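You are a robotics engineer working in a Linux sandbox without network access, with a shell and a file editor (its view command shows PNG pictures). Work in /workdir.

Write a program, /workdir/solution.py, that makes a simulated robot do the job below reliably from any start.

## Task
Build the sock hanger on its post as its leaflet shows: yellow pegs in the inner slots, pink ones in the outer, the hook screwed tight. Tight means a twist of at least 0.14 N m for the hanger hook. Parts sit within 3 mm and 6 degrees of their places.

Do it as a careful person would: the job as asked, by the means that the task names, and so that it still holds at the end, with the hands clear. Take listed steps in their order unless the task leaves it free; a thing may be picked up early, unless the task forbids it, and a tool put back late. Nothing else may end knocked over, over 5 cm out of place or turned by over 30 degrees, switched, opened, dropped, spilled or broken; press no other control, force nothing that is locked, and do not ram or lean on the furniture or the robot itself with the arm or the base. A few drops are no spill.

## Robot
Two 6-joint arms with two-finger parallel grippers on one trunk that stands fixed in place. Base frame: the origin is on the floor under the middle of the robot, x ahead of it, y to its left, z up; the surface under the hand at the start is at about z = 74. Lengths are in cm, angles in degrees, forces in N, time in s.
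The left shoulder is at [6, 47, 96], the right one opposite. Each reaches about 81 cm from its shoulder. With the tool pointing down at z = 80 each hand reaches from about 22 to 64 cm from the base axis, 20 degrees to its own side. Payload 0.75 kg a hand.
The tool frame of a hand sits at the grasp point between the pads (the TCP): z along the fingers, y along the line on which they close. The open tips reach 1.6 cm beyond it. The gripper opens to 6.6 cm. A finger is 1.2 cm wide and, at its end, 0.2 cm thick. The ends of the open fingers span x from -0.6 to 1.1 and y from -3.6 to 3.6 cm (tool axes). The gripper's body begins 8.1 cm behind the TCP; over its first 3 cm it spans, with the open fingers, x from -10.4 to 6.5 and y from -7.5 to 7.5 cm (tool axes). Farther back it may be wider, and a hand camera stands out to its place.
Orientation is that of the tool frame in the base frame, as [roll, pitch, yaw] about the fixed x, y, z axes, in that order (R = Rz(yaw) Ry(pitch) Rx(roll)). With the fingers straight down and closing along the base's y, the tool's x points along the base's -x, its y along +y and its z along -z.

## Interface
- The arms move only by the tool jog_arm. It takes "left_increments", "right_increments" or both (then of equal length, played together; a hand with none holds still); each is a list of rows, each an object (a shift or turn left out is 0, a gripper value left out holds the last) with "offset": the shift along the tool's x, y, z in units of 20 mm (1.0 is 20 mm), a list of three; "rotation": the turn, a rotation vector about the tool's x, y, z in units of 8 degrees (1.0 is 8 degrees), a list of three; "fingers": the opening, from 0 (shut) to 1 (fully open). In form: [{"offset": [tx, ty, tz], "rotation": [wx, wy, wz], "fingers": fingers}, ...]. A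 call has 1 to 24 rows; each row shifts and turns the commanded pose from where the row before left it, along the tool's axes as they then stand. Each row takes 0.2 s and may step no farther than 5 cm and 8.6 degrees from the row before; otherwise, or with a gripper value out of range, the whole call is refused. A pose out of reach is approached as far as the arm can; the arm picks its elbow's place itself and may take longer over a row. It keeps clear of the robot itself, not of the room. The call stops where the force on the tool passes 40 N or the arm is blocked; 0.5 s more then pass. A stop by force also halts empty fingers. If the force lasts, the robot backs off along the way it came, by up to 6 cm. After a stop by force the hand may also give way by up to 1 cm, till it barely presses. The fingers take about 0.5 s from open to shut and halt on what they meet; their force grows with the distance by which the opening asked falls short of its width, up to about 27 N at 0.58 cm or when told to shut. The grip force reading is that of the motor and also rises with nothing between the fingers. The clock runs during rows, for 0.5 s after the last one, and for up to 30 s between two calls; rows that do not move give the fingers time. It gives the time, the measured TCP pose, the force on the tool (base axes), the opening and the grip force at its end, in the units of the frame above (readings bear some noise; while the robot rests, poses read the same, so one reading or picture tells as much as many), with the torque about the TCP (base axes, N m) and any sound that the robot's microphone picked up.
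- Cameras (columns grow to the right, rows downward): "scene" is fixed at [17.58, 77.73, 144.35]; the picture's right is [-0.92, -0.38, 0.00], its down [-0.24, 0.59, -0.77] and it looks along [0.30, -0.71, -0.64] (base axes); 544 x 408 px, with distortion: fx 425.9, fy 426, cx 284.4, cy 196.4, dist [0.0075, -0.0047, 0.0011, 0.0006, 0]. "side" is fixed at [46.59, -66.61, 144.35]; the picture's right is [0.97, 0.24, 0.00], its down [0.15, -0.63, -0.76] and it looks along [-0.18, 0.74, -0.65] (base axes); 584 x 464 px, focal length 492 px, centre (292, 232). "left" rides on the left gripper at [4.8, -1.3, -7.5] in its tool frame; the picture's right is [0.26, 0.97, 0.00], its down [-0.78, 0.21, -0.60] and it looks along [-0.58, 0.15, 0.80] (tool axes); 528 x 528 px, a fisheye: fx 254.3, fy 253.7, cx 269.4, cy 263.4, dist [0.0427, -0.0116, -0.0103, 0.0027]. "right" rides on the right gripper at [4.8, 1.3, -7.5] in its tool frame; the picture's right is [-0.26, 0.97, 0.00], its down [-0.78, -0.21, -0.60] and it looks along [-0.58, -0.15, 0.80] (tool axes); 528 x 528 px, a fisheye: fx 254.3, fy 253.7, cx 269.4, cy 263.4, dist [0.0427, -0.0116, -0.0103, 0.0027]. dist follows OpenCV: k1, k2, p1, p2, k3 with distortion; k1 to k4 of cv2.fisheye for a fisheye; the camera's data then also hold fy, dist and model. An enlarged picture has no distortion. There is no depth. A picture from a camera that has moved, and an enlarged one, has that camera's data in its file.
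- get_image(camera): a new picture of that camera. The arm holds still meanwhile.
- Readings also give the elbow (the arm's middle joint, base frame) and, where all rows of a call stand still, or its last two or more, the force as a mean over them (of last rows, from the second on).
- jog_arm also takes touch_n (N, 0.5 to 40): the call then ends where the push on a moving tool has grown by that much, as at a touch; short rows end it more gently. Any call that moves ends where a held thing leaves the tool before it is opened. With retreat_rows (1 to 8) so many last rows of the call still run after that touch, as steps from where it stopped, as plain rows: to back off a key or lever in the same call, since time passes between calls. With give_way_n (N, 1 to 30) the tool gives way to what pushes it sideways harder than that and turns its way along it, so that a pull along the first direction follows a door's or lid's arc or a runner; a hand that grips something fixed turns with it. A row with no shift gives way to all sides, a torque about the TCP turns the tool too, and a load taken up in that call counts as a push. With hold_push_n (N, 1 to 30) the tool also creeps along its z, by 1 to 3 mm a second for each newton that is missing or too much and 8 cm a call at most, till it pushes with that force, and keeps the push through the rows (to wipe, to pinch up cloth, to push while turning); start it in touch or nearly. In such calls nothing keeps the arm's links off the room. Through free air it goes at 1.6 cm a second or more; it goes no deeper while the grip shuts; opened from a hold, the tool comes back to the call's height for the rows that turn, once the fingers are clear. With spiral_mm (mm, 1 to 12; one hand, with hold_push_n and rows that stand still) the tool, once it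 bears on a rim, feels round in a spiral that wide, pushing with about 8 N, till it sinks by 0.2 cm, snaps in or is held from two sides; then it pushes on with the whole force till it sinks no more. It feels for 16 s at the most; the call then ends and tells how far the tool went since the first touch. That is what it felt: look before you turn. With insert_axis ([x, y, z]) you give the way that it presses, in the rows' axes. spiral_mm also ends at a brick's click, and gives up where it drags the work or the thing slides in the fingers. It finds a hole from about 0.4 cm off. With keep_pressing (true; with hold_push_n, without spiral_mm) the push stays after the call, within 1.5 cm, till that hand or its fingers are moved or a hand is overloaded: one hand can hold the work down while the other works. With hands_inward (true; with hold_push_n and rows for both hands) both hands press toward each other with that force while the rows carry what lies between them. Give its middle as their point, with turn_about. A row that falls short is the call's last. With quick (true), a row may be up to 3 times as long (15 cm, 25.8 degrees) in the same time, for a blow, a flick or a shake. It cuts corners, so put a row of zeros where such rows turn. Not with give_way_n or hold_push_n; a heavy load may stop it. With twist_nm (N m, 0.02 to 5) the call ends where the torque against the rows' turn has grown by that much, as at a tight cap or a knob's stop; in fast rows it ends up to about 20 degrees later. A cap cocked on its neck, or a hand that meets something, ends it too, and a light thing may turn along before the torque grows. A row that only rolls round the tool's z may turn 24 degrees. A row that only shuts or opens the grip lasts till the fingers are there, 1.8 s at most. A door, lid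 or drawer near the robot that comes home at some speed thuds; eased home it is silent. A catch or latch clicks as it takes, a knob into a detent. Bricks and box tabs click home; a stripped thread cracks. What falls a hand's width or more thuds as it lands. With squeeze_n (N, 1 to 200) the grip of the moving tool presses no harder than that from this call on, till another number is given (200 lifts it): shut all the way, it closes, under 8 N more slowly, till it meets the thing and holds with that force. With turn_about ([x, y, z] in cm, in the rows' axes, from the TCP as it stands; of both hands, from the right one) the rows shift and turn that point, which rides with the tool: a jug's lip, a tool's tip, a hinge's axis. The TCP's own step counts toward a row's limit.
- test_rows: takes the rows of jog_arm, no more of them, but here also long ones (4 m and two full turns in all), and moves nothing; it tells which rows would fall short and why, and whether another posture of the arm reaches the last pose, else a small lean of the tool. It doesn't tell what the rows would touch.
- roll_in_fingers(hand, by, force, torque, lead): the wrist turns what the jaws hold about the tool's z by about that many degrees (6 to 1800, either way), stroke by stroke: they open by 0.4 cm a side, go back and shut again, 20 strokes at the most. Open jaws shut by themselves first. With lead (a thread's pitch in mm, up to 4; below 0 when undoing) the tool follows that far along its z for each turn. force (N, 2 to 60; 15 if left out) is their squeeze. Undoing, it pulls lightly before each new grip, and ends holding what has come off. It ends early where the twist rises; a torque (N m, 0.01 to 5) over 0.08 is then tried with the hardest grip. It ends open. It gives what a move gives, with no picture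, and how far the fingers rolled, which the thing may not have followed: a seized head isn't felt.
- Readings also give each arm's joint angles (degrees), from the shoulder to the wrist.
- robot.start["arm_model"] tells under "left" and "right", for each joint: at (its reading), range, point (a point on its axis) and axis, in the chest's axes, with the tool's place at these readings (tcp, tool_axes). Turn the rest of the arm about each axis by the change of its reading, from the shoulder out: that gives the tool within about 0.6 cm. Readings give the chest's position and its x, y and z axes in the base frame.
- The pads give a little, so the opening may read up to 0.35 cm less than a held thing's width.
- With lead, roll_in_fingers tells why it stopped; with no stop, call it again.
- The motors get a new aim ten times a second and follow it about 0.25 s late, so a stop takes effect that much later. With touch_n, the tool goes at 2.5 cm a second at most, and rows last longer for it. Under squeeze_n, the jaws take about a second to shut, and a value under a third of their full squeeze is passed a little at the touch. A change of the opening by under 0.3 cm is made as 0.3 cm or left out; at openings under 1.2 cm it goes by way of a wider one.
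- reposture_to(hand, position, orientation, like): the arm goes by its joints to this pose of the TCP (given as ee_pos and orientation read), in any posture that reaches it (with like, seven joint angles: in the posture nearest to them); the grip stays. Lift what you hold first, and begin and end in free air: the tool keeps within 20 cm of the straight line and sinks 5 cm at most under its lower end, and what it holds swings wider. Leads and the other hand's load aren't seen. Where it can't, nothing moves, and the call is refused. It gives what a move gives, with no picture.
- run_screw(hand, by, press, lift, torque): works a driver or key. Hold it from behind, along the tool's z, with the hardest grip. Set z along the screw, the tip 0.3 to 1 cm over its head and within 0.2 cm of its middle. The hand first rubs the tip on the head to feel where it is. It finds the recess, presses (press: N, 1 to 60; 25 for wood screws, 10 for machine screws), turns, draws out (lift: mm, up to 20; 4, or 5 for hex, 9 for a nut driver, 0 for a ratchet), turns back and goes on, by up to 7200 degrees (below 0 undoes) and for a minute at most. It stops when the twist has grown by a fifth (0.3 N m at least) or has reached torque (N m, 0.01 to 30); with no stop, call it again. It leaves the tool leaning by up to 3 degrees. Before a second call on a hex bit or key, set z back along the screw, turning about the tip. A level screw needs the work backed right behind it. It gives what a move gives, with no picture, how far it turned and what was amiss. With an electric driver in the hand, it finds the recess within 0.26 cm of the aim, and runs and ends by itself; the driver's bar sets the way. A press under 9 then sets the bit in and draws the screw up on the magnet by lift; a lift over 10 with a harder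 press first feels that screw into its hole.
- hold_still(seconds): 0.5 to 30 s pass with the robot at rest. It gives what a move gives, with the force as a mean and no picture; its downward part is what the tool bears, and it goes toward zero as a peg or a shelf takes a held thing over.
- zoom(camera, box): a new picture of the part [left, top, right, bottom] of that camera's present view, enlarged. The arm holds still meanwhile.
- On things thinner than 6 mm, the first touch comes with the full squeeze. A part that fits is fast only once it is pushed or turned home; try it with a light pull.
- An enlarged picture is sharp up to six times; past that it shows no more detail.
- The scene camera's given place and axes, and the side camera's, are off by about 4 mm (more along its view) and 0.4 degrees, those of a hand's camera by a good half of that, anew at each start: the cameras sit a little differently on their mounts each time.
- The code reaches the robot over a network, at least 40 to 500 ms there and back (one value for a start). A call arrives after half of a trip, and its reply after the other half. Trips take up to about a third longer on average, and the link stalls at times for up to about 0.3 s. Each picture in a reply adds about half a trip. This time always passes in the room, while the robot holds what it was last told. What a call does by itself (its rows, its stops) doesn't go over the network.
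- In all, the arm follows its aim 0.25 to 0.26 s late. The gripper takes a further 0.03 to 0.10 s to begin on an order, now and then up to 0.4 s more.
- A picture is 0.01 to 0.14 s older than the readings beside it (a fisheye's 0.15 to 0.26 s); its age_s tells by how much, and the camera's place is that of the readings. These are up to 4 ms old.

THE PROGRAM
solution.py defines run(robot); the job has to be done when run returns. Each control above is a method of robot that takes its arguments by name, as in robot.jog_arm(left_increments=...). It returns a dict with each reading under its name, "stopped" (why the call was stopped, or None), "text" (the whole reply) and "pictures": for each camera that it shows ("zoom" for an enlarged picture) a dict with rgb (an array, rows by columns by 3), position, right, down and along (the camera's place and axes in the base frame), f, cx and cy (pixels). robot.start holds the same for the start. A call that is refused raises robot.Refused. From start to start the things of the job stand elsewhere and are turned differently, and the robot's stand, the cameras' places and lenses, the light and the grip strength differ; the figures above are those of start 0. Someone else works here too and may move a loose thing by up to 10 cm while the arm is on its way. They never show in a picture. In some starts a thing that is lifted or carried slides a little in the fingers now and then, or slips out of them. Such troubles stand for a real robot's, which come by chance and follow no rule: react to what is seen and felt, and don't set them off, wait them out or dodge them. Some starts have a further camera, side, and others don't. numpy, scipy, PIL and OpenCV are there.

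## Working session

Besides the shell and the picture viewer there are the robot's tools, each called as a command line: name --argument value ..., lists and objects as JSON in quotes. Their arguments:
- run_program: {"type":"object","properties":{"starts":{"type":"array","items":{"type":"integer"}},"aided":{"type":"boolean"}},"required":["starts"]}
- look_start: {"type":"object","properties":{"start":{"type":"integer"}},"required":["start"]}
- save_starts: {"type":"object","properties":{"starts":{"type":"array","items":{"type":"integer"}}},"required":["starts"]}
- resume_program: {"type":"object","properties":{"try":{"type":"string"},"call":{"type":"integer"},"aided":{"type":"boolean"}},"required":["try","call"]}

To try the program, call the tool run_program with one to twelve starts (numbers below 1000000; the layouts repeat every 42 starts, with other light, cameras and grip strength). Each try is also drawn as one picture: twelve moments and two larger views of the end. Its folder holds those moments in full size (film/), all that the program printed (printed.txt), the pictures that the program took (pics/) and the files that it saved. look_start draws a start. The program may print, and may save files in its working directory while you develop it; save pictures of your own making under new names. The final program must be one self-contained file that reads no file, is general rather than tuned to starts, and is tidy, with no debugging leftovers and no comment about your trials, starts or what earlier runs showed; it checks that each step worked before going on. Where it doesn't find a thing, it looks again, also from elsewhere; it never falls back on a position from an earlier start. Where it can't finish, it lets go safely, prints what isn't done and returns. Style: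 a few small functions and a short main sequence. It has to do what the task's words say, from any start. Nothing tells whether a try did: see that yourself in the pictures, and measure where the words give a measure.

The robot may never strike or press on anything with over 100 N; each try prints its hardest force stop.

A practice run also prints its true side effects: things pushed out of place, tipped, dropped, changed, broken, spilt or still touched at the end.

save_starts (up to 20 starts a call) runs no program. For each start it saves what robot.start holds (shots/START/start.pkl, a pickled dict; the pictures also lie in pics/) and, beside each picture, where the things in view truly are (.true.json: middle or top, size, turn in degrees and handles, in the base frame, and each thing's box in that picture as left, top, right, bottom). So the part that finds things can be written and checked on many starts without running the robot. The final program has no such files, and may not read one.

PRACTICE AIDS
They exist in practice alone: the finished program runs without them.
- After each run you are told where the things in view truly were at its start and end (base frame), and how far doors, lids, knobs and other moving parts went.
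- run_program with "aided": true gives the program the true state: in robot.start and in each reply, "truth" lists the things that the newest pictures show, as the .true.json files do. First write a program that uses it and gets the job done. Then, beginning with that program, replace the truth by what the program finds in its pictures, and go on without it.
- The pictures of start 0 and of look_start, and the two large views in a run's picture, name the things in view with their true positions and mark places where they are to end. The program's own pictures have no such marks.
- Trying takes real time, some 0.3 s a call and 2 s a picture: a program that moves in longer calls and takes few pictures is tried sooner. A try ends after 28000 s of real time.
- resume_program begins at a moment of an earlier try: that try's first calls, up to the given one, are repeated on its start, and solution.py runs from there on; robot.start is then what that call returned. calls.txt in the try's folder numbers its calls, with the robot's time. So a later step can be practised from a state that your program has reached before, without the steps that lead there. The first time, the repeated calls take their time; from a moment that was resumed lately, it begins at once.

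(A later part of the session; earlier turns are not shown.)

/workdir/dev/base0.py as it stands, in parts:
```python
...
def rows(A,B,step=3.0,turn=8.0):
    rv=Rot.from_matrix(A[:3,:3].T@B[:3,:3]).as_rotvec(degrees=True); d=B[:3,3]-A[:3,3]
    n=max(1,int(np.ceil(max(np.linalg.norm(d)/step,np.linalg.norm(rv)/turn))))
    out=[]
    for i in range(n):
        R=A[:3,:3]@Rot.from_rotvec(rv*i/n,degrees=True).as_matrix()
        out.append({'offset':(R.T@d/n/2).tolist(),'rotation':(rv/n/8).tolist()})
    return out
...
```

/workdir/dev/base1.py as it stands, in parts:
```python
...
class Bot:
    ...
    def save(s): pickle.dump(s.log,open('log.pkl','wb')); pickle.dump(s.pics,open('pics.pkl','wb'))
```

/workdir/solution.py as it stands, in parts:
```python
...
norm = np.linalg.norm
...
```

```bash
cd /workdir && sed -n 1535,1887p solution.py
```

```text
FREE_SPOTS = (shift(box(range(-11, 14, 4), range(-36, 37, 4), [BOARD_TOP]))[:, None]  # in the board's frame
              @ turn(np.arange(0, 360, 15)[:, None] * Z)).reshape(-1, 4, 4)


def sight(scene, hand, part, reach, least):
    """Look at a part that is about to be taken. Gives whether it was made out."""
    giver, view, expected = scene.other(hand), hand.look(around(part, reach)), part.pose
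    pose = locate(scene, hand, view, part, reach, least)
    if pose is None:
        return False
    turned = half_turns(view, pose) if part.shape is ARM else np.eye(4)
    part.pose = pose @ turned
    if giver.held and rotvec(turned).any():
        giver.grasp.pose, giver.grasp.awkward = inv(turned) @ giver.grasp.pose, NEVER
    if gap(part.pose, expected)[1] > 20 or norm(apply(part.pose - expected, part.shape.middle)) > 2:
        raise Trouble(f'the {NAMES[part.shape]} lies otherwise than was thought')
    return True


def take(scene, hand, part, grasp):
    """Shut the fingers on a part that lies somewhere or is in the other hand."""
    grasp.risk += 1.5
    hand.set_fingers(grasp.opening)
    scene.travel(hand, hand.joints_for(part.pose @ grasp.pose @ shift(-BACK * Z)))
    plain = part.shape is HOOK or stands(part.shape, part.pose) or scene.other(hand).held
    if not sight(scene, hand, part, 1.5, FAIR if plain else SURE):
        scene.forget(part)
        raise Trouble(f"the {NAMES[part.shape]} isn't where it was")
    for back in (1.5, 0):
        if clearance(gripper(part.pose @ grasp.pose, grasp.opening)[1:], scene.things([part]), 0.1) <= 0:
            raise Trouble(f'there is no room to take the {NAMES[part.shape]} this way')
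        hand.line_to(part.pose @ grasp.pose @ shift(-back * Z))
        hand.settle(0.2)
        if hand.miss() > 0.9 or back and hand.presses():
            hand.line_to(hand.pose @ shift(-BACK * Z))
            raise Trouble(f'the {hand.name} hand meets something')
        if back:
            sight(scene, hand, part, 0.6, GOOD)
    hand.set_fingers(0)
    hand.held, hand.grasp = part, copy.copy(grasp)
    if hand.opening < EMPTY or grasp.slack is not ASKEW and abs(hand.opening + 0.1 - grasp.width) > 0.55:
        release(hand)
        scene.forget(part)
        raise Trouble(f'the fingers missed the {NAMES[part.shape]}')
    if hand.opening > grasp.width - 0.05:
        hand.grasp.slack = ASKEW
    grasp.risk, part.play = grasp.risk - 1.5, Part.play


def release(hand, ease=True):
    """Open the fingers and draw back. ease: first take off the push that the arm may have on the part."""
    if ease:
        hand.follow([hand.joints], still=0)
    hand.set_fingers(hand.grasp.opening)
    hand.held = None
    with contextlib.suppress(Trouble):
        hand.line_to(hand.pose @ shift(-BACK * Z))


def pick_up(scene, part, hand, grasp):
    """Lift a part and, if it lay by the table's edge, take it in over the board."""
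    scene.park(scene.other(hand))
    height = Lifting(part).height
    take(scene, hand, part, grasp)
    hand.line_to(shift(height * Z) @ hand.pose_at(hand.target))
    check_grip(scene, hand)
    inward = -9 - apply(inv(scene.board) @ part.pose, part.shape.middle)[0]
    for rise in (0, 2, 4) if inward > 2 else ():
        goal = like(hand.joints_for(shift([inward, 0, rise]) @ hand.pose_at(hand.target)), hand.target)
        if strain(goal) < NEVER and scene.room(hand, goal, 2) > 1.5 and scene.is_free(hand, hand.target, goal, 1.5):
            hand.follow([goal], pace=2.5)
            break


def hand_over(scene, part, given, taken):
    (giver, _), (taker, grasp) = given, taken
    scene.park(taker)
    scene.travel(giver, meeting(scene, part, given, taken))
    check_grip(scene, giver)
    take(scene, taker, part, grasp)
    release(giver)
    scene.park(giver)
    taker.update(giver.reply)
    check_grip(scene, taker)


def spot_costs(shape, spots, corners):
    """A part is to rest on the board, back from the edge as far as it may topple, and not under the hanger."""
    x, y, z = np.swapaxes(spots[:, :3, :3] @ corners.T + spots[:, :3, 3:], 0, 1)
    safe = (abs(x).max(1) < 15) & (abs(y).max(1) < 40) & (x.min(1) - (shape is not HOOK) * np.ptp(z) > EDGE + 2)
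    under = soft(norm(spots[:, :2, 3], axis=1), 20, 8)
    return np.where(safe & ((under == 0) | (shape is ARM)), 2 * under, NEVER)


def resting_tool(scene, hand, turned):
    """The tool's pose, turned like this but for its heading, with the held part on a free spot, if there is one."""
    part, things, opening = hand.held, scene.things(), hand.grasp.opening
    corners = np.vstack([apply(turned @ inv(hand.grasp.pose), part.shape.extent), apply(turned, ball(TIP, 1.0))])
    foot = np.r_[(corners.min(0) + corners.max(0))[:2] / 2, corners[:, 2].min()]
    if any(apply(pose, solids.extent)[:, 2].min() < foot[2] - 0.4 for solids, pose in gripper(turned, opening)):
        return None
    tools = scene.board @ FREE_SPOTS @ shift(-foot) @ turned
    backs = tools @ shift(-BACK * Z)
    costs = strain(hand.joints_for(shift(3 * Z) @ tools)) + strain(hand.joints_for(backs))
    costs += norm(tools[:, :2, 3] - hand.pose[:2, 3], axis=1) / 20 + spot_costs(part.shape, FREE_SPOTS, corners - foot)
    for k in np.argsort(costs)[:(costs < NEVER).sum()]:
        opened = gripper(tools[k], opening) + gripper(backs[k], opening)
        above = [(part.shape, shift(-BOARD_TOP * Z) @ tools[k] @ inv(hand.grasp.pose))]  # free, to find it again
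        if (clearance(above, things, 2) >= 2 and scene.room(hand, hand.joints_for(tools[k]), 3, things[1:]) >= 3
                and clearance(opened, things, 0.5) >= 0.5):
            return tools[k]


def put_down(scene, hand):
    """Lay the held part on a free spot of the board, as flat as can be; the hook rather stands on its disc."""
    def height(turned):
        return np.ptp(apply(turned @ inv(hand.grasp.pose), part.shape.extent)[:, 2]) + turned[2, 2]

    part = hand.held
    leaning = [turn(tilt * Y) @ turn(roll * Z) for tilt in range(120, 180, 15) for roll in range(0, 360, 30)]
    turns = [hand.grasp.pose] * (part.shape is HOOK) + sorted(leaning + [turn(180 * Y)], key=height)
    tool = next((tool for turned in turns if (tool := resting_tool(scene, hand, turned)) is not None), None)
    if tool is None:
        raise Trouble(f'there is no room to put the {NAMES[part.shape]} down')
    scene.park(scene.other(hand))
    scene.travel(hand, hand.joints_for(shift(3 * Z) @ tool))
    hand.line_to(shift(-0.5 * Z) @ tool, 0.5, touch_n=25)
    release(hand)
    scene.forget(part)


def insert(scene, fitting):
    hand, part, target = fitting.hand, fitting.hand.held, fitting.target
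    scene.park(scene.other(hand))
    scene.travel(hand, hand.joints_for(fitting.waiting()))
    hand.grasp.awkward += 2
    if not any(fitting.attempt() for _ in range(3)):
        raise Trouble(f"the {NAMES[part.shape]} doesn't go in")
    outer = part.shape is PEGS['pink']
    if outer:
        with contextlib.suppress(Trouble):
            fitting.straighten()
    release(hand, ease=not outer)
    part.pose, part.seated, part.play = target.pose @ fitting.seat, True, 2.5
    height = fitting.inspect(part)
    if height is None:
        scene.forget(part)
        raise Trouble(f"the {NAMES[part.shape]} didn't stay in its place")
    if height > 1.0:
        part.pose, part.seated = part.pose @ shift(height * Z), False
        raise Trouble(f'the {NAMES[part.shape]} stands too high')


def fork(hand, hook, tilt, roll, back=0.0):
    """The tool's poses astride the hook's ring, leaning away from the shoulder."""
    middle = apply(hook.pose, RING * Z)
    outward = middle - hand.shoulder
    return (shift(middle) @ turn(np.degrees(np.arctan2(outward[1], outward[0])) * Z) @ turn((180 - tilt) * Y)
            @ turn(np.multiply.outer(roll, Z)) @ shift((1.1 - back) * Z - TIP))


def see_hook(scene, hand, hook):
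    """See how the hook is turned on the hub."""
    view, slack, yaws = hand.look(around(hook, 1)), (0.6, (2, 2, 15)), turn(np.arange(0, 360, 20)[:, None] * Z)
    screen(scene, hand, view, hook)
    rough = best(search(view, HOOK, hook.pose @ yaws[:, None], 2.5, 5, slack))
    found = best(fit(view, HOOK, guess, slack, span) for guess in rough.pose @ yaws for span in (12, 32))
    if found.match < FAIR:
        raise Trouble("the hook isn't to be seen on the hub")
    hook.pose = upright(view.pose @ found.pose)


def stroke(scene, hand, hook, tilt):
    """Turn the hook by up to half a turn, with the fingers as a fork. Gives the most twist that they met."""
    def roll_to(roll, limit):
        rolls = np.linspace(hand.target[5], roll, 2 + int(abs(roll - hand.target[5]) / 8))[1:]
        return hand.follow(hand.joints_for(fork(hand, hook, tilt, rolls)), twist_nm=limit)

    see_hook(scene, hand, hook)
    across = inv(fork(hand, hook, tilt, 0))[:3, :3] @ hook.pose[:3, 1]
    first = (np.degrees(np.arctan2(-across[0], across[1])) + 165) % 180 - 165
    hand.follow([hand.joints_for(fork(hand, hook, tilt, first, 5.5))])
    hand.settle(0.15)
    hand.line_to(fork(hand, hook, tilt, first))
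    hand.set_fingers(FORK)
    most = 0
    if roll_to(min(first + 225, 145), 0.15):
        for roll in hand.joints[5] + np.arange(3, 25, 3):
            roll_to(roll, 1.0)
            twist = -hand.pose[:3, 2] @ hand.reply[hand.name + '_moment']
            most = max(most, twist)
            if most > TIGHT or most > FIRM > twist:
                break
    last = hand.joints[5] - 35
    for _ in range(4):
        if not roll_to(last, 1.0):
            break
    hand.set_fingers(FORK + 1.5)
    hand.line_to(fork(hand, hook, tilt, last, 5.5))
    hook.pose = hook.pose @ turn((first - last) * Z)
    return most


def screw(scene, hook):
    def cost(choice):
        hand, tilt = choice
        return max(strain(hand.joints_for(fork(hand, hook, tilt, 0, back))) for back in (0, 5.5)) + tilt / 12

    hand, tilt = min(itertools.product(scene.hands, range(0, 45, 2)), key=cost)
    scene.park(scene.other(hand))
    hand.set_fingers(FORK + 1.5)
    scene.travel(hand, hand.joints_for(fork(hand, hook, tilt, scene.random.uniform(-70, 20), 5.5)))
    twist = 0
    for _ in range(16):
        before, twist = twist, stroke(scene, hand, hook, tilt)
        if twist > TIGHT or min(before, twist) > FIRM:
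            return
    raise Trouble("the hook doesn't get tight")


# ---------------------------------------------------------------- the job

TRIES = 12


def seated(scene, shape):
    return [part for part in scene.parts if part.shape is shape and part.seated]


def free_places(scene, shape):
    """(target, seat, cost) of the places for a kind of part; far ones are to be filled first."""
    if shape is HOOK:
        return [(scene.hub, shift(ARM_TOP * Z) @ turn(yaw * Z), 0) for yaw in range(0, 360, 20)]
    if shape is ARM:
        places = [(scene.hub, turn(yaw * Z), 2.5 * (yaw > 90)) for yaw in range(0, 360, 90)]
    else:
        slot = shift([SLOTS[shape.colour], 0, ARM_TOP])
        places = [(arm, slot @ turn(yaw * Z), 4 * (gap(arm.pose, scene.hub.pose)[1] > 45))
                  for arm in seated(scene, ARM) for yaw in (0, 180)]
    return [(target, seat, cost) for target, seat, cost in places
            if all(norm(apply(target.pose @ seat - part.pose, shape.middle)) > 3 for part in seated(scene, shape))]


def choose(scene, shape, places):
    """The part to go on with, its chain of holds and its fitting."""
    loose = [part for part in scene.parts if part.shape is shape and not part.seated]
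    parts = [hand.held for hand in scene.hands if hand.held] or loose
    if found := parts and plan(scene, parts, places):
        return found
    for hand in scene.hands:
        if hand.held:
            put_down(scene, hand)
    for part in parts:
        scene.forget(part)
    raise Trouble(f'no {NAMES[shape]} can be brought to its place')


def recover(scene, afresh):
    """Note what the fingers have lost, put down what can't be made out in them, and look for all that is missing.

    afresh: put down whatever they hold."""
    reply = scene.hands[0].robot.hold_still(seconds=0.5)
    for hand in scene.hands:
        hand.update(reply)
        if hand.held and hand.opening < EMPTY:
            part, hand.held = hand.held, None
            scene.forget(part)
    for hand in scene.hands:
        if hand.held and (afresh or not check_grip(scene, hand)):
            scene.park(scene.other(hand))
            scene.park(hand)
            if not check_grip(scene, hand) or afresh:
                put_down(scene, hand)
    if not any(hand.held for hand in scene.hands):
        survey(scene)


def persist(scene, step, *args):
    """Do a step; after a trouble, take stock and begin it afresh."""
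    for attempt in range(TRIES):
        try:
            if attempt and scene.parts:
                recover(scene, attempt % 4 == 0)
            return step(scene, *args)
        except Trouble:
            if attempt == TRIES - 1:
                raise


def bring(scene, shape, places):
    """Take a part of this kind through its chain of holds. Gives the fitting that it is then ready for."""
    for _ in range(7):
        part, chain, fitting = choose(scene, shape, places)
        if chain[0][0].held is not part:
            pick_up(scene, part, *chain[0])
        elif len(chain) > 1:
            hand_over(scene, part, *chain[:2])
        else:
            return fitting
    raise Trouble(f'the {NAMES[shape]} only goes from hand to hand')


def stand_hook(scene):
    """A hook that lies would roll away when the board is jogged."""
    if any(part.shape is HOOK and not stands(HOOK, part.pose) for part in scene.parts):
        spot = turn(45 * Z) @ shift([-11, -24, BOARD_TOP])
        put_down(scene, bring(scene, HOOK, [(scene.hub, spot @ turn(yaw * Z), 0) for yaw in range(0, 360, 20)]).hand)
        survey(scene)


def install(scene, shape):
    """Put one more part of a kind in its place; the hook is also screwed tight."""
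    if len(seated(scene, shape)) < NEEDED[shape]:
        insert(scene, bring(scene, shape, free_places(scene, shape)))
    if shape is HOOK:
        screw(scene, *seated(scene, HOOK))


def get_ready(scene):
    for hand in scene.hands[::-1]:
        scene.park(hand)
    find_hub(scene)
    calibrate(scene)


def find_parts(scene):
    scene.hints = list(apply(scene.board, np.array([[0, 25, BOARD_TOP], [-2, -27, BOARD_TOP]])))
    for _ in range(2):
        survey(scene)


def withdraw(scene):
    """Put down what is still held and take the hands clear."""
    for hand in scene.hands:
        with contextlib.suppress(Trouble):
            if hand.held:
                put_down(scene, hand)
        with contextlib.suppress(Trouble):
            scene.park(hand)


def run(robot):
    scene = Scene(robot)
    to_do = [shape for shape, count in NEEDED.items() for _ in range(count)]
    try:
        for step in (get_ready, find_parts, stand_hook):
            persist(scene, step)
        while to_do:
            persist(scene, install, to_do[0])
            to_do.pop(0)
    except (Trouble, robot.Refused) as trouble:
        print(f'Stopped because {trouble}. Not done:', ', '.join(NAMES[shape] for shape in to_do))
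    withdraw(scene)
```

```bash
cd /workdir && for s in 353:218 354:578 356:307 357:97 357:325 357:560 357:687 358:383 358:394 359:244 359:253 363:268; do st=${s%:*}; c=${s#*:}; echo "== $s"; awk -v c=$c '$1>=c-14 && $1<=c+6 {printf "%s:%s:%s ", $1,$2,$4} END{print ""}' runs/058_start$st/calls.txt; done; ls runs/058_start353/pics | sed -n 100,130p; cat runs/058_start353/pics/$(ls runs/058_start353/pics | sed -n 101p) | head -40
```

```text
== 353:218
204:445.4:zoom 205:448.8:jog_arm 206:450.3:jog_arm 207:451.8:jog_arm 208:453.3:jog_arm 209:453.6:zoom 210:456.8:jog_arm 211:458.2:jog_arm 212:459.7:jog_arm 213:461.2:jog_arm 214:462.4:jog_arm 215:464.7:jog_arm 216:465.2:zoom 217:469.2:jog_arm 218:470.6:hold_still 219:475.1:jog_arm 220:476.3:jog_arm 221:479.9:jog_arm 222:480.2:get_image 223:481.6:zoom 224:486.9:jog_arm 
== 354:578
564:1015.8:jog_arm 565:1018.1:jog_arm 566:1018.4:zoom 567:1019.2:zoom 568:1022.6:jog_arm 569:1027.6:jog_arm 570:1027.8:zoom 571:1030.2:jog_arm 572:1031.6:jog_arm 573:1031.8:zoom 574:1033.6:jog_arm 575:1034.9:jog_arm 576:1036.0:jog_arm 577:1038.0:jog_arm 578:1039.3:hold_still 579:1040.4:jog_arm 580:1042.5:jog_arm 581:1042.8:get_image 582:1043.7:zoom 583:1048.1:jog_arm 584:1050.2:jog_arm 
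== 356:307
293:460.1:jog_arm 294:460.1:zoom 295:460.6:zoom 296:462.4:jog_arm 297:462.5:zoom 298:462.9:zoom 299:463.9:jog_arm 300:465.1:jog_arm 301:467.2:jog_arm 302:467.3:zoom 303:467.6:zoom 304:470.7:jog_arm 305:473.7:jog_arm 306:473.7:zoom 307:475.6:hold_still 308:476.5:jog_arm 309:479.5:jog_arm 310:479.6:get_image 311:480.3:zoom 312:485.9:jog_arm 313:490.1:jog_arm 
== 357:97
83:162.1:jog_arm 84:162.9:jog_arm 85:166.2:jog_arm 86:166.3:get_image 87:167.0:zoom 88:171.3:jog_arm 89:176.8:jog_arm 90:178.3:jog_arm 91:179.7:jog_arm 92:179.9:zoom 93:182.7:jog_arm 94:183.9:jog_arm 95:185.2:jog_arm 96:185.3:zoom 97:187.3:hold_still 98:190.0:jog_arm 99:191.4:jog_arm 100:191.6:zoom 101:194.1:jog_arm 102:195.3:jog_arm 103:196.6:jog_arm 
== 357:325
311:513.3:jog_arm 312:513.4:zoom 313:514.0:zoom 314:515.9:jog_arm 315:516.0:zoom 316:516.5:zoom 317:517.6:jog_arm 318:518.5:jog_arm 319:520.8:jog_arm 320:520.9:zoom 321:521.4:zoom 322:524.5:jog_arm 323:528.0:jog_arm 324:528.1:zoom 325:530.6:hold_still 326:531.6:jog_arm 327:534.7:jog_arm 328:534.8:get_image 329:535.7:zoom 330:542.0:jog_arm 331:546.4:jog_arm 
== 357:560
546:912.0:jog_arm 547:912.2:zoom 548:912.6:zoom 549:914.9:jog_arm 550:915.0:zoom 551:915.5:zoom 552:917.0:jog_arm 553:918.1:jog_arm 554:920.1:jog_arm 555:920.3:zoom 556:921.1:zoom 557:923.7:jog_arm 558:928.2:jog_arm 559:928.3:zoom 560:930.1:hold_still 561:932.0:jog_arm 562:933.2:jog_arm 563:935.8:jog_arm 564:936.0:zoom 565:938.4:jog_arm 566:939.6:jog_arm 
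== 357:687
673:1119.7:jog_arm 674:1121.0:jog_arm 675:1122.2:jog_arm 676:1122.4:zoom 677:1124.1:jog_arm 678:1125.4:jog_arm 679:1126.7:jog_arm 680:1127.7:jog_arm 681:1128.6:jog_arm 682:1129.6:jog_arm 683:1131.7:jog_arm 684:1132.8:jog_arm 685:1137.2:jog_arm 686:1137.3:zoom 687:1138.8:hold_still 688:1138.9:zoom 689:1141.5:jog_arm 690:1142.7:jog_arm 691:1147.2:jog_arm 692:1148.4:jog_arm 693:1150.1:jog_arm 
== 358:383
369:659.0:jog_arm 370:662.5:jog_arm 371:663.9:jog_arm 372:665.6:jog_arm 373:667.0:jog_arm 374:668.3:jog_arm 375:668.6:zoom 376:669.2:zoom 377:671.5:jog_arm 378:672.8:jog_arm 379:673.1:zoom 380:673.7:zoom 381:675.4:jog_arm 382:677.4:jog_arm 383:678.6:hold_still 384:678.8:zoom 385:682.1:jog_arm 386:682.3:zoom 387:683.0:zoom 388:685.3:jog_arm 389:686.6:jog_arm 
== 358:394
380:673.7:zoom 381:675.4:jog_arm 382:677.4:jog_arm 383:678.6:hold_still 384:678.8:zoom 385:682.1:jog_arm 386:682.3:zoom 387:683.0:zoom 388:685.3:jog_arm 389:686.6:jog_arm 390:686.9:zoom 391:687.6:zoom 392:689.5:jog_arm 393:691.3:jog_arm 394:692.5:hold_still 395:692.8:zoom 396:696.5:jog_arm 397:699.6:jog_arm 398:701.4:jog_arm 399:701.6:zoom 400:703.3:jog_arm 
== 359:244
230:377.5:zoom 231:377.9:zoom 232:379.8:jog_arm 233:379.8:zoom 234:380.3:zoom 235:381.3:jog_arm 236:382.1:jog_arm 237:384.3:jog_arm 238:384.4:zoom 239:384.8:zoom 240:389.8:jog_arm 241:393.5:jog_arm 242:395.7:jog_arm 243:395.8:zoom 244:400.0:hold_still 245:402.9:jog_arm 246:404.3:jog_arm 247:409.9:jog_arm 248:411.3:jog_arm 249:411.4:zoom 250:414.0:jog_arm 
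== 359:253
239:384.8:zoom 240:389.8:jog_arm 241:393.5:jog_arm 242:395.7:jog_arm 243:395.8:zoom 244:400.0:hold_still 245:402.9:jog_arm 246:404.3:jog_arm 247:409.9:jog_arm 248:411.3:jog_arm 249:411.4:zoom 250:414.0:jog_arm 251:415.2:jog_arm 252:415.3:zoom 253:417.2:hold_still 254:418.6:jog_arm 255:419.9:jog_arm 256:420.9:jog_arm 257:422.3:jog_arm 258:425.5:jog_arm 259:426.9:jog_arm 
== 363:268
254:381.6:jog_arm 255:381.6:zoom 256:382.0:zoom 257:383.6:jog_arm 258:383.6:zoom 259:384.0:zoom 260:385.6:jog_arm 261:385.7:zoom 262:386.0:zoom 263:390.4:jog_arm 264:390.4:zoom 265:390.8:zoom 266:393.1:jog_arm 267:394.7:jog_arm 268:395.8:hold_still 269:395.8:zoom 270:397.5:jog_arm 271:399.2:jog_arm 272:399.3:zoom 273:399.6:zoom 274:401.6:jog_arm 
1019_zoom.png
1020_zoom.json
1020_zoom.png
1022_zoom.json
1022_zoom.png
1024_zoom.json
1024_zoom.png
1025_zoom.json
1025_zoom.png
1027_zoom.json
1027_zoom.png
1028_zoom.json
1028_zoom.png
1030_zoom.json
1030_zoom.png
1033_zoom.json
1033_zoom.png
1034_zoom.json
1034_zoom.png
103_right.json
103_right.png
108_left.json
108_left.png
111_left.json
111_left.png
112_zoom.json
112_zoom.png
117_right.json
117_right.png
120_right.json
120_right.png
{"position": [55.6, 5.69, 93.9], "right": [-0.647, -0.7359, 0.1996], "down": [-0.705, 0.4777, -0.5243], "along": [0.2905, -0.48, -0.8278], "f": 371.3, "cx": 110.7, "cy": 234.2, "age_s": 0.243}
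```

```bash
cd /workdir && cat > dev/around.py <<'E'
import sys,glob,os,re
from PIL import Image,ImageDraw
def load(run):
    calls=[l.split() for l in open(run+'/calls.txt') if l[0].isdigit()]
    pc=[(int(c[0]),float(c[1]),c[3]) for c in calls if c[3] in('zoom','get_image')]
    ps=sorted((p for p in glob.glob(run+'/pics/*.png') if not os.path.basename(p).startswith('000_')),key=lambda p:int(os.path.basename(p).split('_')[0]))
    return pc,ps
out=sys.argv[1]; nb,na=int(sys.argv[2]),int(sys.argv[3]); rows=[]
S=230
for a in sys.argv[4:]:
    st,c=a.split(':'); c=int(c); pc,ps=load('runs/058_start'+st)
    print(st,len(pc),len(ps))
    k=sum(1 for x in pc if x[0]<c)
    row=Image.new('RGB',(S*(nb+na),S))
    for j,i in enumerate(range(k-nb,k+na)):
        im=Image.open(ps[i]).convert('RGB'); im.thumbnail((S-4,S-4)); row.paste(im,(j*S,0))
        ImageDraw.Draw(row).text((j*S+2,2),'%s c%d %.0fs %s'%(st,pc[i][0],pc[i][1],'AFTER' if i>=k else ''),fill=(255,0,0))
    rows.append(row)
M=Image.new('RGB',(S*(nb+na),S*len(rows)))
for i,r in enumerate(rows): M.paste(r,(0,i*S))
M.save(out)
E
python dev/around.py /tmp/a1.png 4 3 353:218 354:578 356:307 357:97 357:325 357:560; python dev/around.py /tmp/a2.png 4 3 357:687 358:383 358:394 359:244 359:253 363:268
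```

```text
353 346 346
354 320 320
356 319 319
357 350 350
357 350 350
357 350 350
357 350 350
358 362 362
358 362 362
359 329 329
359 329 329
363 339 339
```

View /tmp/a1.png

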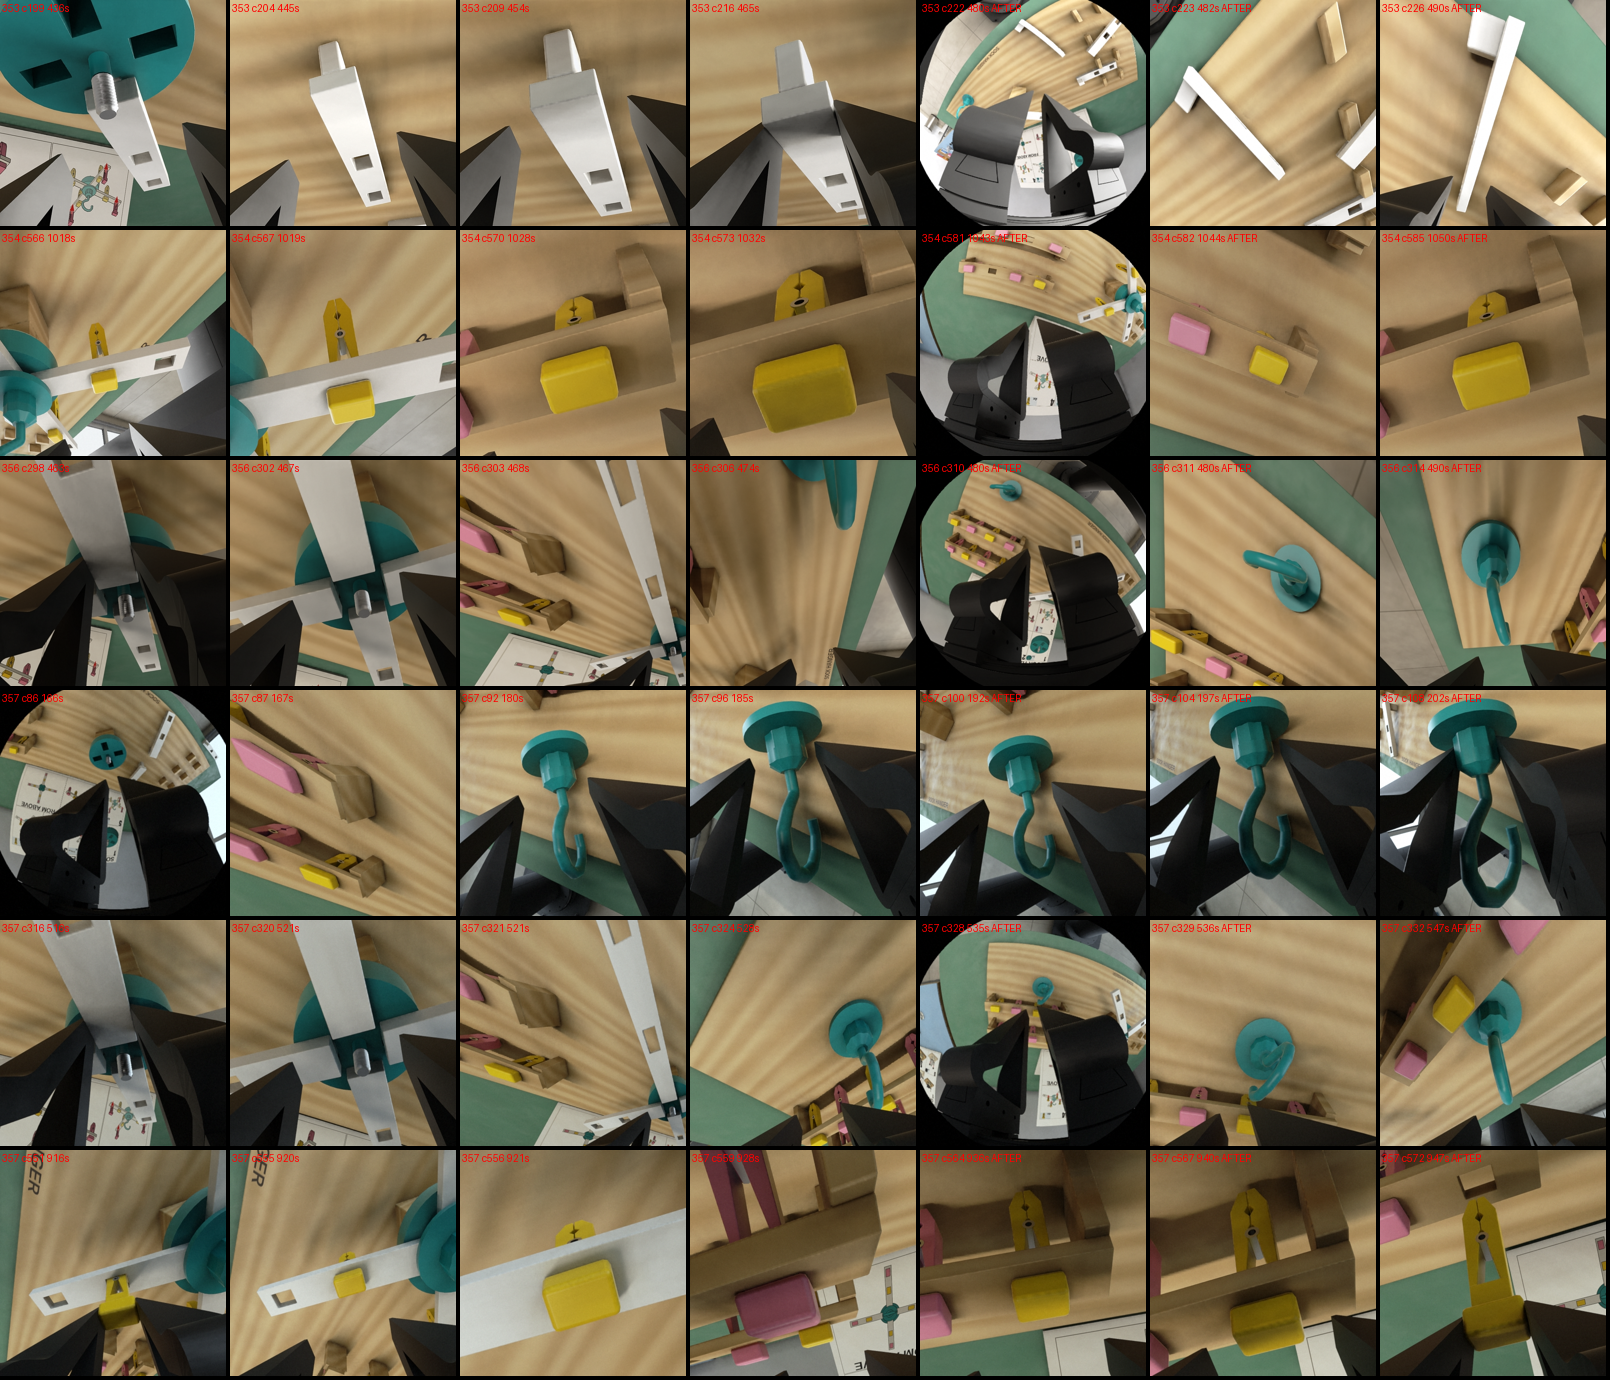

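View /tmp/a2.png

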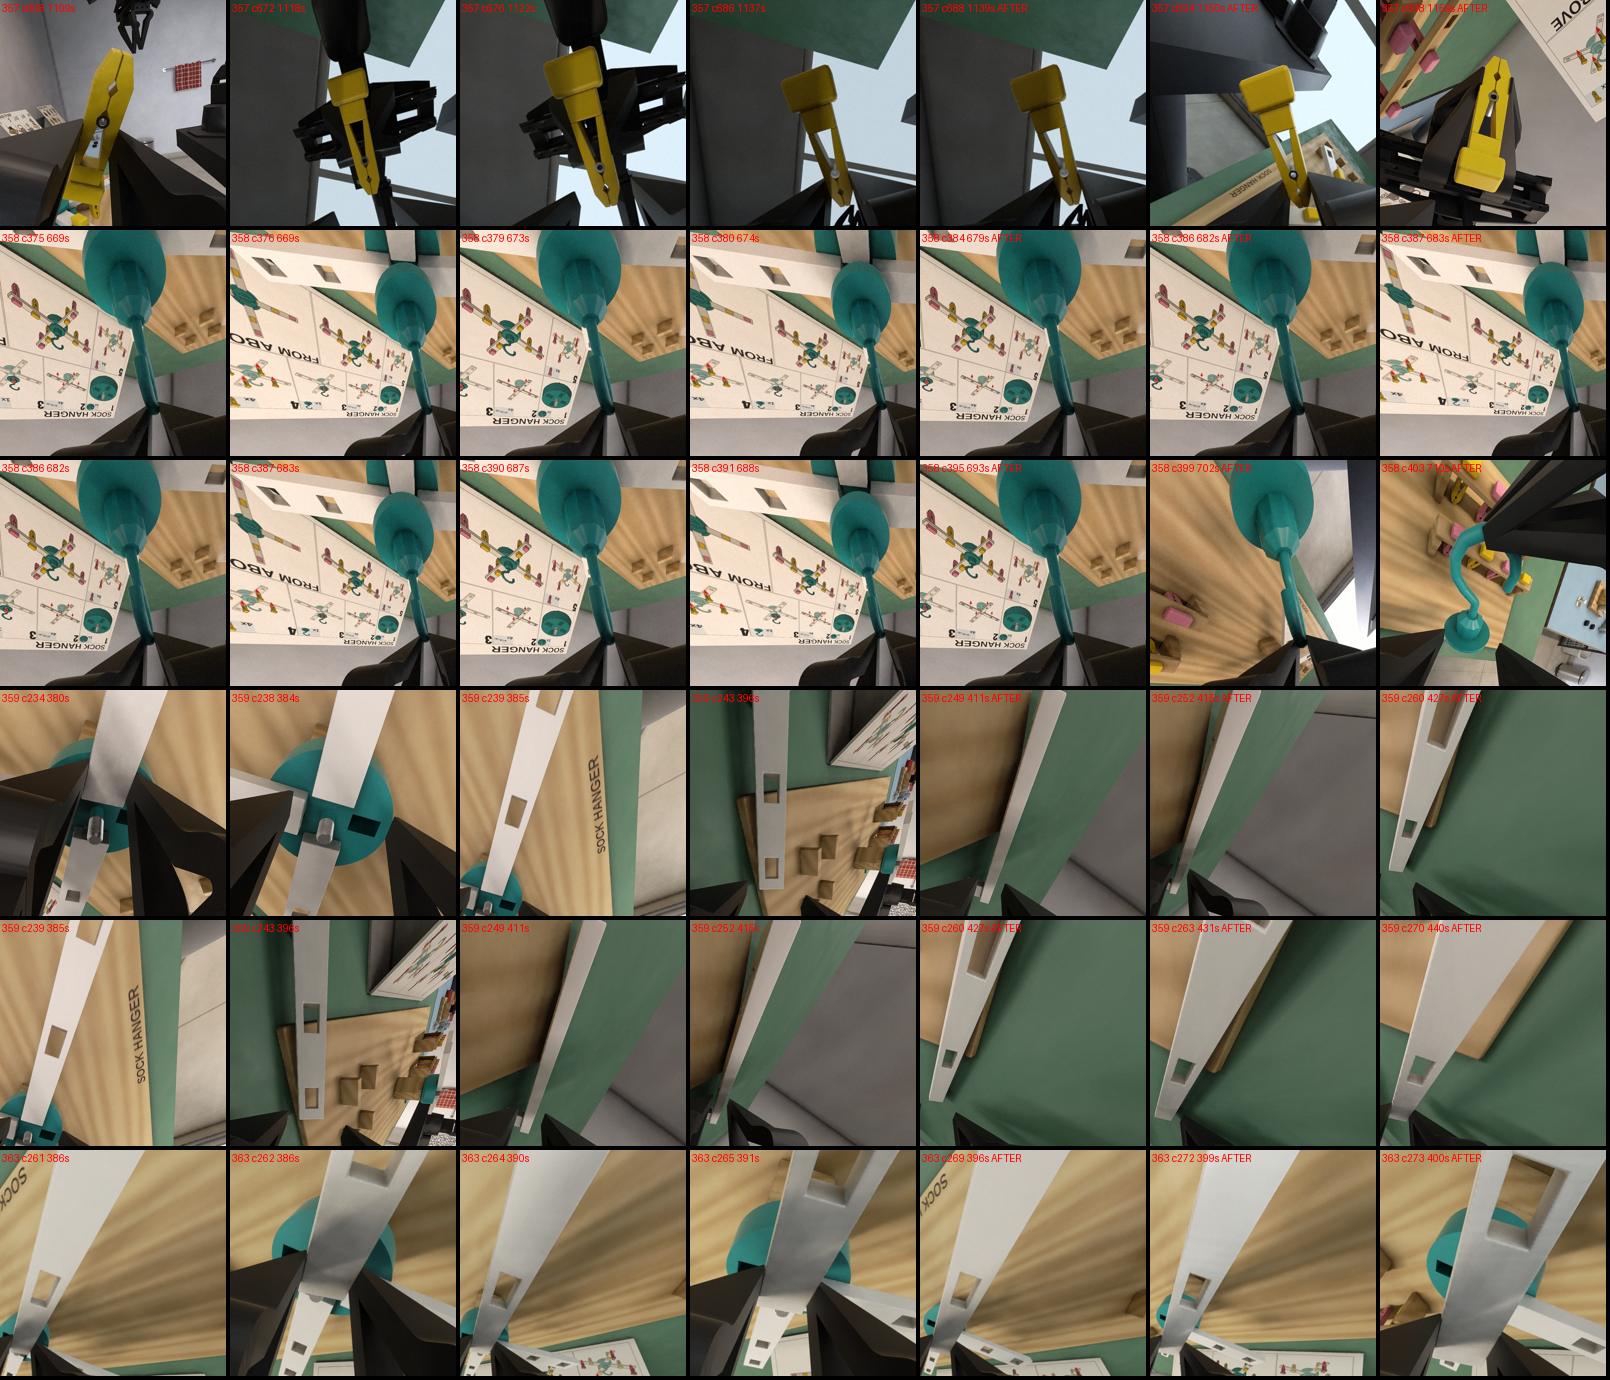

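```bash
cd /workdir && cat > /tmp/end.py <<'E'
import numpy as np
# start: hub(x,y,yaw or None), arms, yellow, pink  (x,y,yaw) from the run's true end poses
D={
353:((50.2,-9.0,-44),[(56.0,-14.8,-44),(55.9,-3.2,46),(44.3,-3.3,136),(44.4,-14.9,-134)],[(55.7,-3.5,46),(55.8,-14.4,-44),(44.7,-14.6,46),(44.6,-3.6,-44)],[(59.4,.3,45),(59.6,-18.3,-47),(40.7,.2,-45),(40.8,-18.5,46)]),
354:((45.2,6.0,-44),[(51,.2,-45),(39.3,11.7,136),(50.9,11.8,46),(39.5,.1,-134)],[(50.6,11.5,46),(50.7,.4,-44),(39.6,11.3,-44),(39.7,.4,46)],[(54.4,15.5,-135),(35.6,15.2,-43),(36,-3.5,-134),(54.5,-3.5,-45)]),
355:((45.1,-4.0,None),[(50.8,1.9,46),(50.9,-9.7,-44),(39.4,-9.9,-134),(39.2,1.7,136)],[(50.5,1.5,46),(50.8,-9.5,-43),(39.7,-9.6,-134),(39.5,1.4,-44)],[(54.3,5.5,45),(54.5,-13.3,-43),(35.9,-13.5,46),(35.6,5.2,-43)]),
356:((45.2,1.0,None),[(50.9,6.8,45),(50.9,-4.8,-45),(39.4,-4.8,-135),(39.3,6.7,136)],[(50.6,6.6,47),(50.7,-4.5,-45),(39.7,-4.5,46),(39.6,6.4,-44)],[(35.7,10.3,-44),(35.8,-8.3,-135),(54.5,-8.4,-45),(54.5,10.4,45)]),
357:((50.1,-3.9,None),[(55.8,1.9,46),(55.9,-9.7,-45),(44.3,1.8,136),(44.4,-9.7,-135)],[(55.6,1.6,44),(55.6,-9.5,-46),(44.5,1.5,-44),(44.7,-9.5,-134)],[(59.3,5.5,46),(40.9,-13.4,46),(59.4,-13.3,-45),(40.7,5.3,-44)]),
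358:((50.1,11.0,-46),[(44.3,5.2,-135),(55.8,5.2,-45),(55.9,16.7,45),(44.4,16.8,135)],[(55.6,16.4,45),(55.5,5.4,-46),(44.7,16.5,-46),(44.6,5.5,-136)],[(59.5,20.2,45),(40.8,1.6,-136),(59.3,1.6,-45),(40.9,20.3,-45)]),
359:((45.4,10.7,-45),[(39.6,16.3,136),(51.2,4.9,-45),(39.6,4.9,-135),(51.2,16.5,45)],[(51,16.2,45),(50.9,5.2,-45),(39.9,16.1,-44),(39.9,5.2,-135)],[(54.7,20.1,46),(36.1,1.3,45),(35.9,19.8,-44),(54.8,1.3,-45)]),
360:((45.1,6.0,-45),[(39.4,.1,-135),(50.9,11.8,45),(39.3,11.7,136),(50.9,.2,-45)],[(50.6,11.5,45),(50.6,.3,-45),(39.6,11.4,-44),(39.6,.4,-134)],[(54.4,15.4,46),(35.6,15.3,-44),(35.9,-3.5,-134),(54.4,-3.5,-46)]),
361:((50.4,1.3,None),[(56.3,-4.4,-44),(44.5,7,136),(56.1,7.1,45),(44.7,-4.5,-135)],[(55.9,6.7,46),(56,-4.2,-43),(44.9,-4.2,45),(44.8,6.7,-44)],[(41.1,-8.1,45),(59.9,-7.9,-44),(59.6,10.6,-135),(40.9,10.5,-45)]),
362:((45.1,-4.0,None),[(50.9,1.9,46),(39.3,1.7,135),(50.9,-9.7,-45),(39.4,-9.8,-135)],[(50.6,1.5,-134),(50.6,-9.5,-45),(39.6,-9.5,-136),(39.6,1.5,-45)],[(54.4,5.4,46),(54.4,-13.3,-45),(35.8,-13.3,-135),(35.8,5.3,-45)]),
363:((45.3,6.0,-45),[(51.1,11.7,45),(39.6,11.7,135),(51,.1,-46),(39.5,.2,-135)],[(39.8,.4,-135),(50.7,.4,-46),(50.9,11.4,44),(39.9,11.5,-45)],[(54.5,-3.6,-46),(54.7,15.2,45),(35.9,-3.4,-135),(36,15.2,-45)]),
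364:((40.2,-4.0,-45),[(34.4,1.7,135),(46,1.7,45),(45.9,-9.9,-46),(34.4,-9.8,-135)],[(34.7,1.5,-45),(45.6,-9.6,-48),(34.7,-9.5,-136),(45.8,1.4,-135)],[(49.6,5.3,44),(49.4,-13.5,-46),(30.8,5.3,-42),(30.9,-13.4,-135)]),
}
for s,(h,*G) in D.items():
    c=np.array(h[:2]); yaw=h[2]
    if yaw is None: yaw=-45+np.mean([(a[2]+45+45)%90-45 for a in G[0]])
    o=[]
    for g,R in zip(G,(8.15,7.8,13.2)):
        P=c+R*np.array([[np.cos(a),np.sin(a)] for a in np.radians(yaw+np.arange(4)*90)])
        d=np.linalg.norm(np.array(g)[:,None,:2]-P,axis=2); assert len(set(d.argmin(1)))==4
        o.append('%.1f mm %.0f deg'%(10*d.min(1).max(),max(abs((p[2]-yaw+45)%90-45) for p in g)))
    print(s,' | '.join(o))
E
python /tmp/end.py; grep -n "^TIGHT\|^FIRM\|TIGHT *=\|FIRM *=\|^SLOTS" solution.py
python - <<'E'
from PIL import Image
import glob
M=Image.new('RGB',(4*480,3*360))
for i,d in enumerate(sorted(glob.glob('/workdir/runs/058_start*'))):
    im=Image.open(d+'/film.png').convert('RGB').crop((53,600,586,1000)).resize((480,360))
    M.paste(im,(i%4*480,i//4*360))
M.save('/tmp/ends.png')
E
ls runs/058_start353/film
```

```text
353 1.5 mm 0 deg | 1.4 mm 0 deg | 2.3 mm 3 deg
354 1.5 mm 1 deg | 2.1 mm 0 deg | 3.8 mm 1 deg
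355 0.7 mm 0 deg | 1.2 mm 1 deg | 1.6 mm 1 deg
356 1.2 mm 1 deg | 1.1 mm 2 deg | 1.3 mm 1 deg
357 0.9 mm 0 deg | 1.5 mm 2 deg | 1.9 mm 0 deg
358 1.5 mm 1 deg | 1.4 mm 1 deg | 3.0 mm 1 deg
359 1.7 mm 1 deg | 1.2 mm 1 deg | 2.9 mm 1 deg
360 1.5 mm 1 deg | 1.9 mm 1 deg | 2.1 mm 1 deg
361 0.9 mm 0 deg | 1.7 mm 2 deg | 1.3 mm 0 deg
362 1.3 mm 1 deg | 0.4 mm 1 deg | 0.7 mm 1 deg
363 1.5 mm 1 deg | 1.4 mm 1 deg | 3.0 mm 1 deg
364 1.5 mm 1 deg | 1.4 mm 3 deg | 2.1 mm 3 deg
191:SLOTS = {'yellow': 7.8, 'pink': 13.2}  # the slots' distances from the hub's axis
1533:TIGHT = 0.4  # N m as the wrist reads it, which leaves room for its friction
1534:FIRM = 0.28  # will do twice in a row, since leaning fingers may slide past the ring below TIGHT
00_0s.png
01_53s.png
02_105s.png
03_179s.png
04_283s.png
05_449s.png
06_617s.png
07_809s.png
08_1000s.png
09_1234s.png
10_1518s.png
11_1820s.png
```

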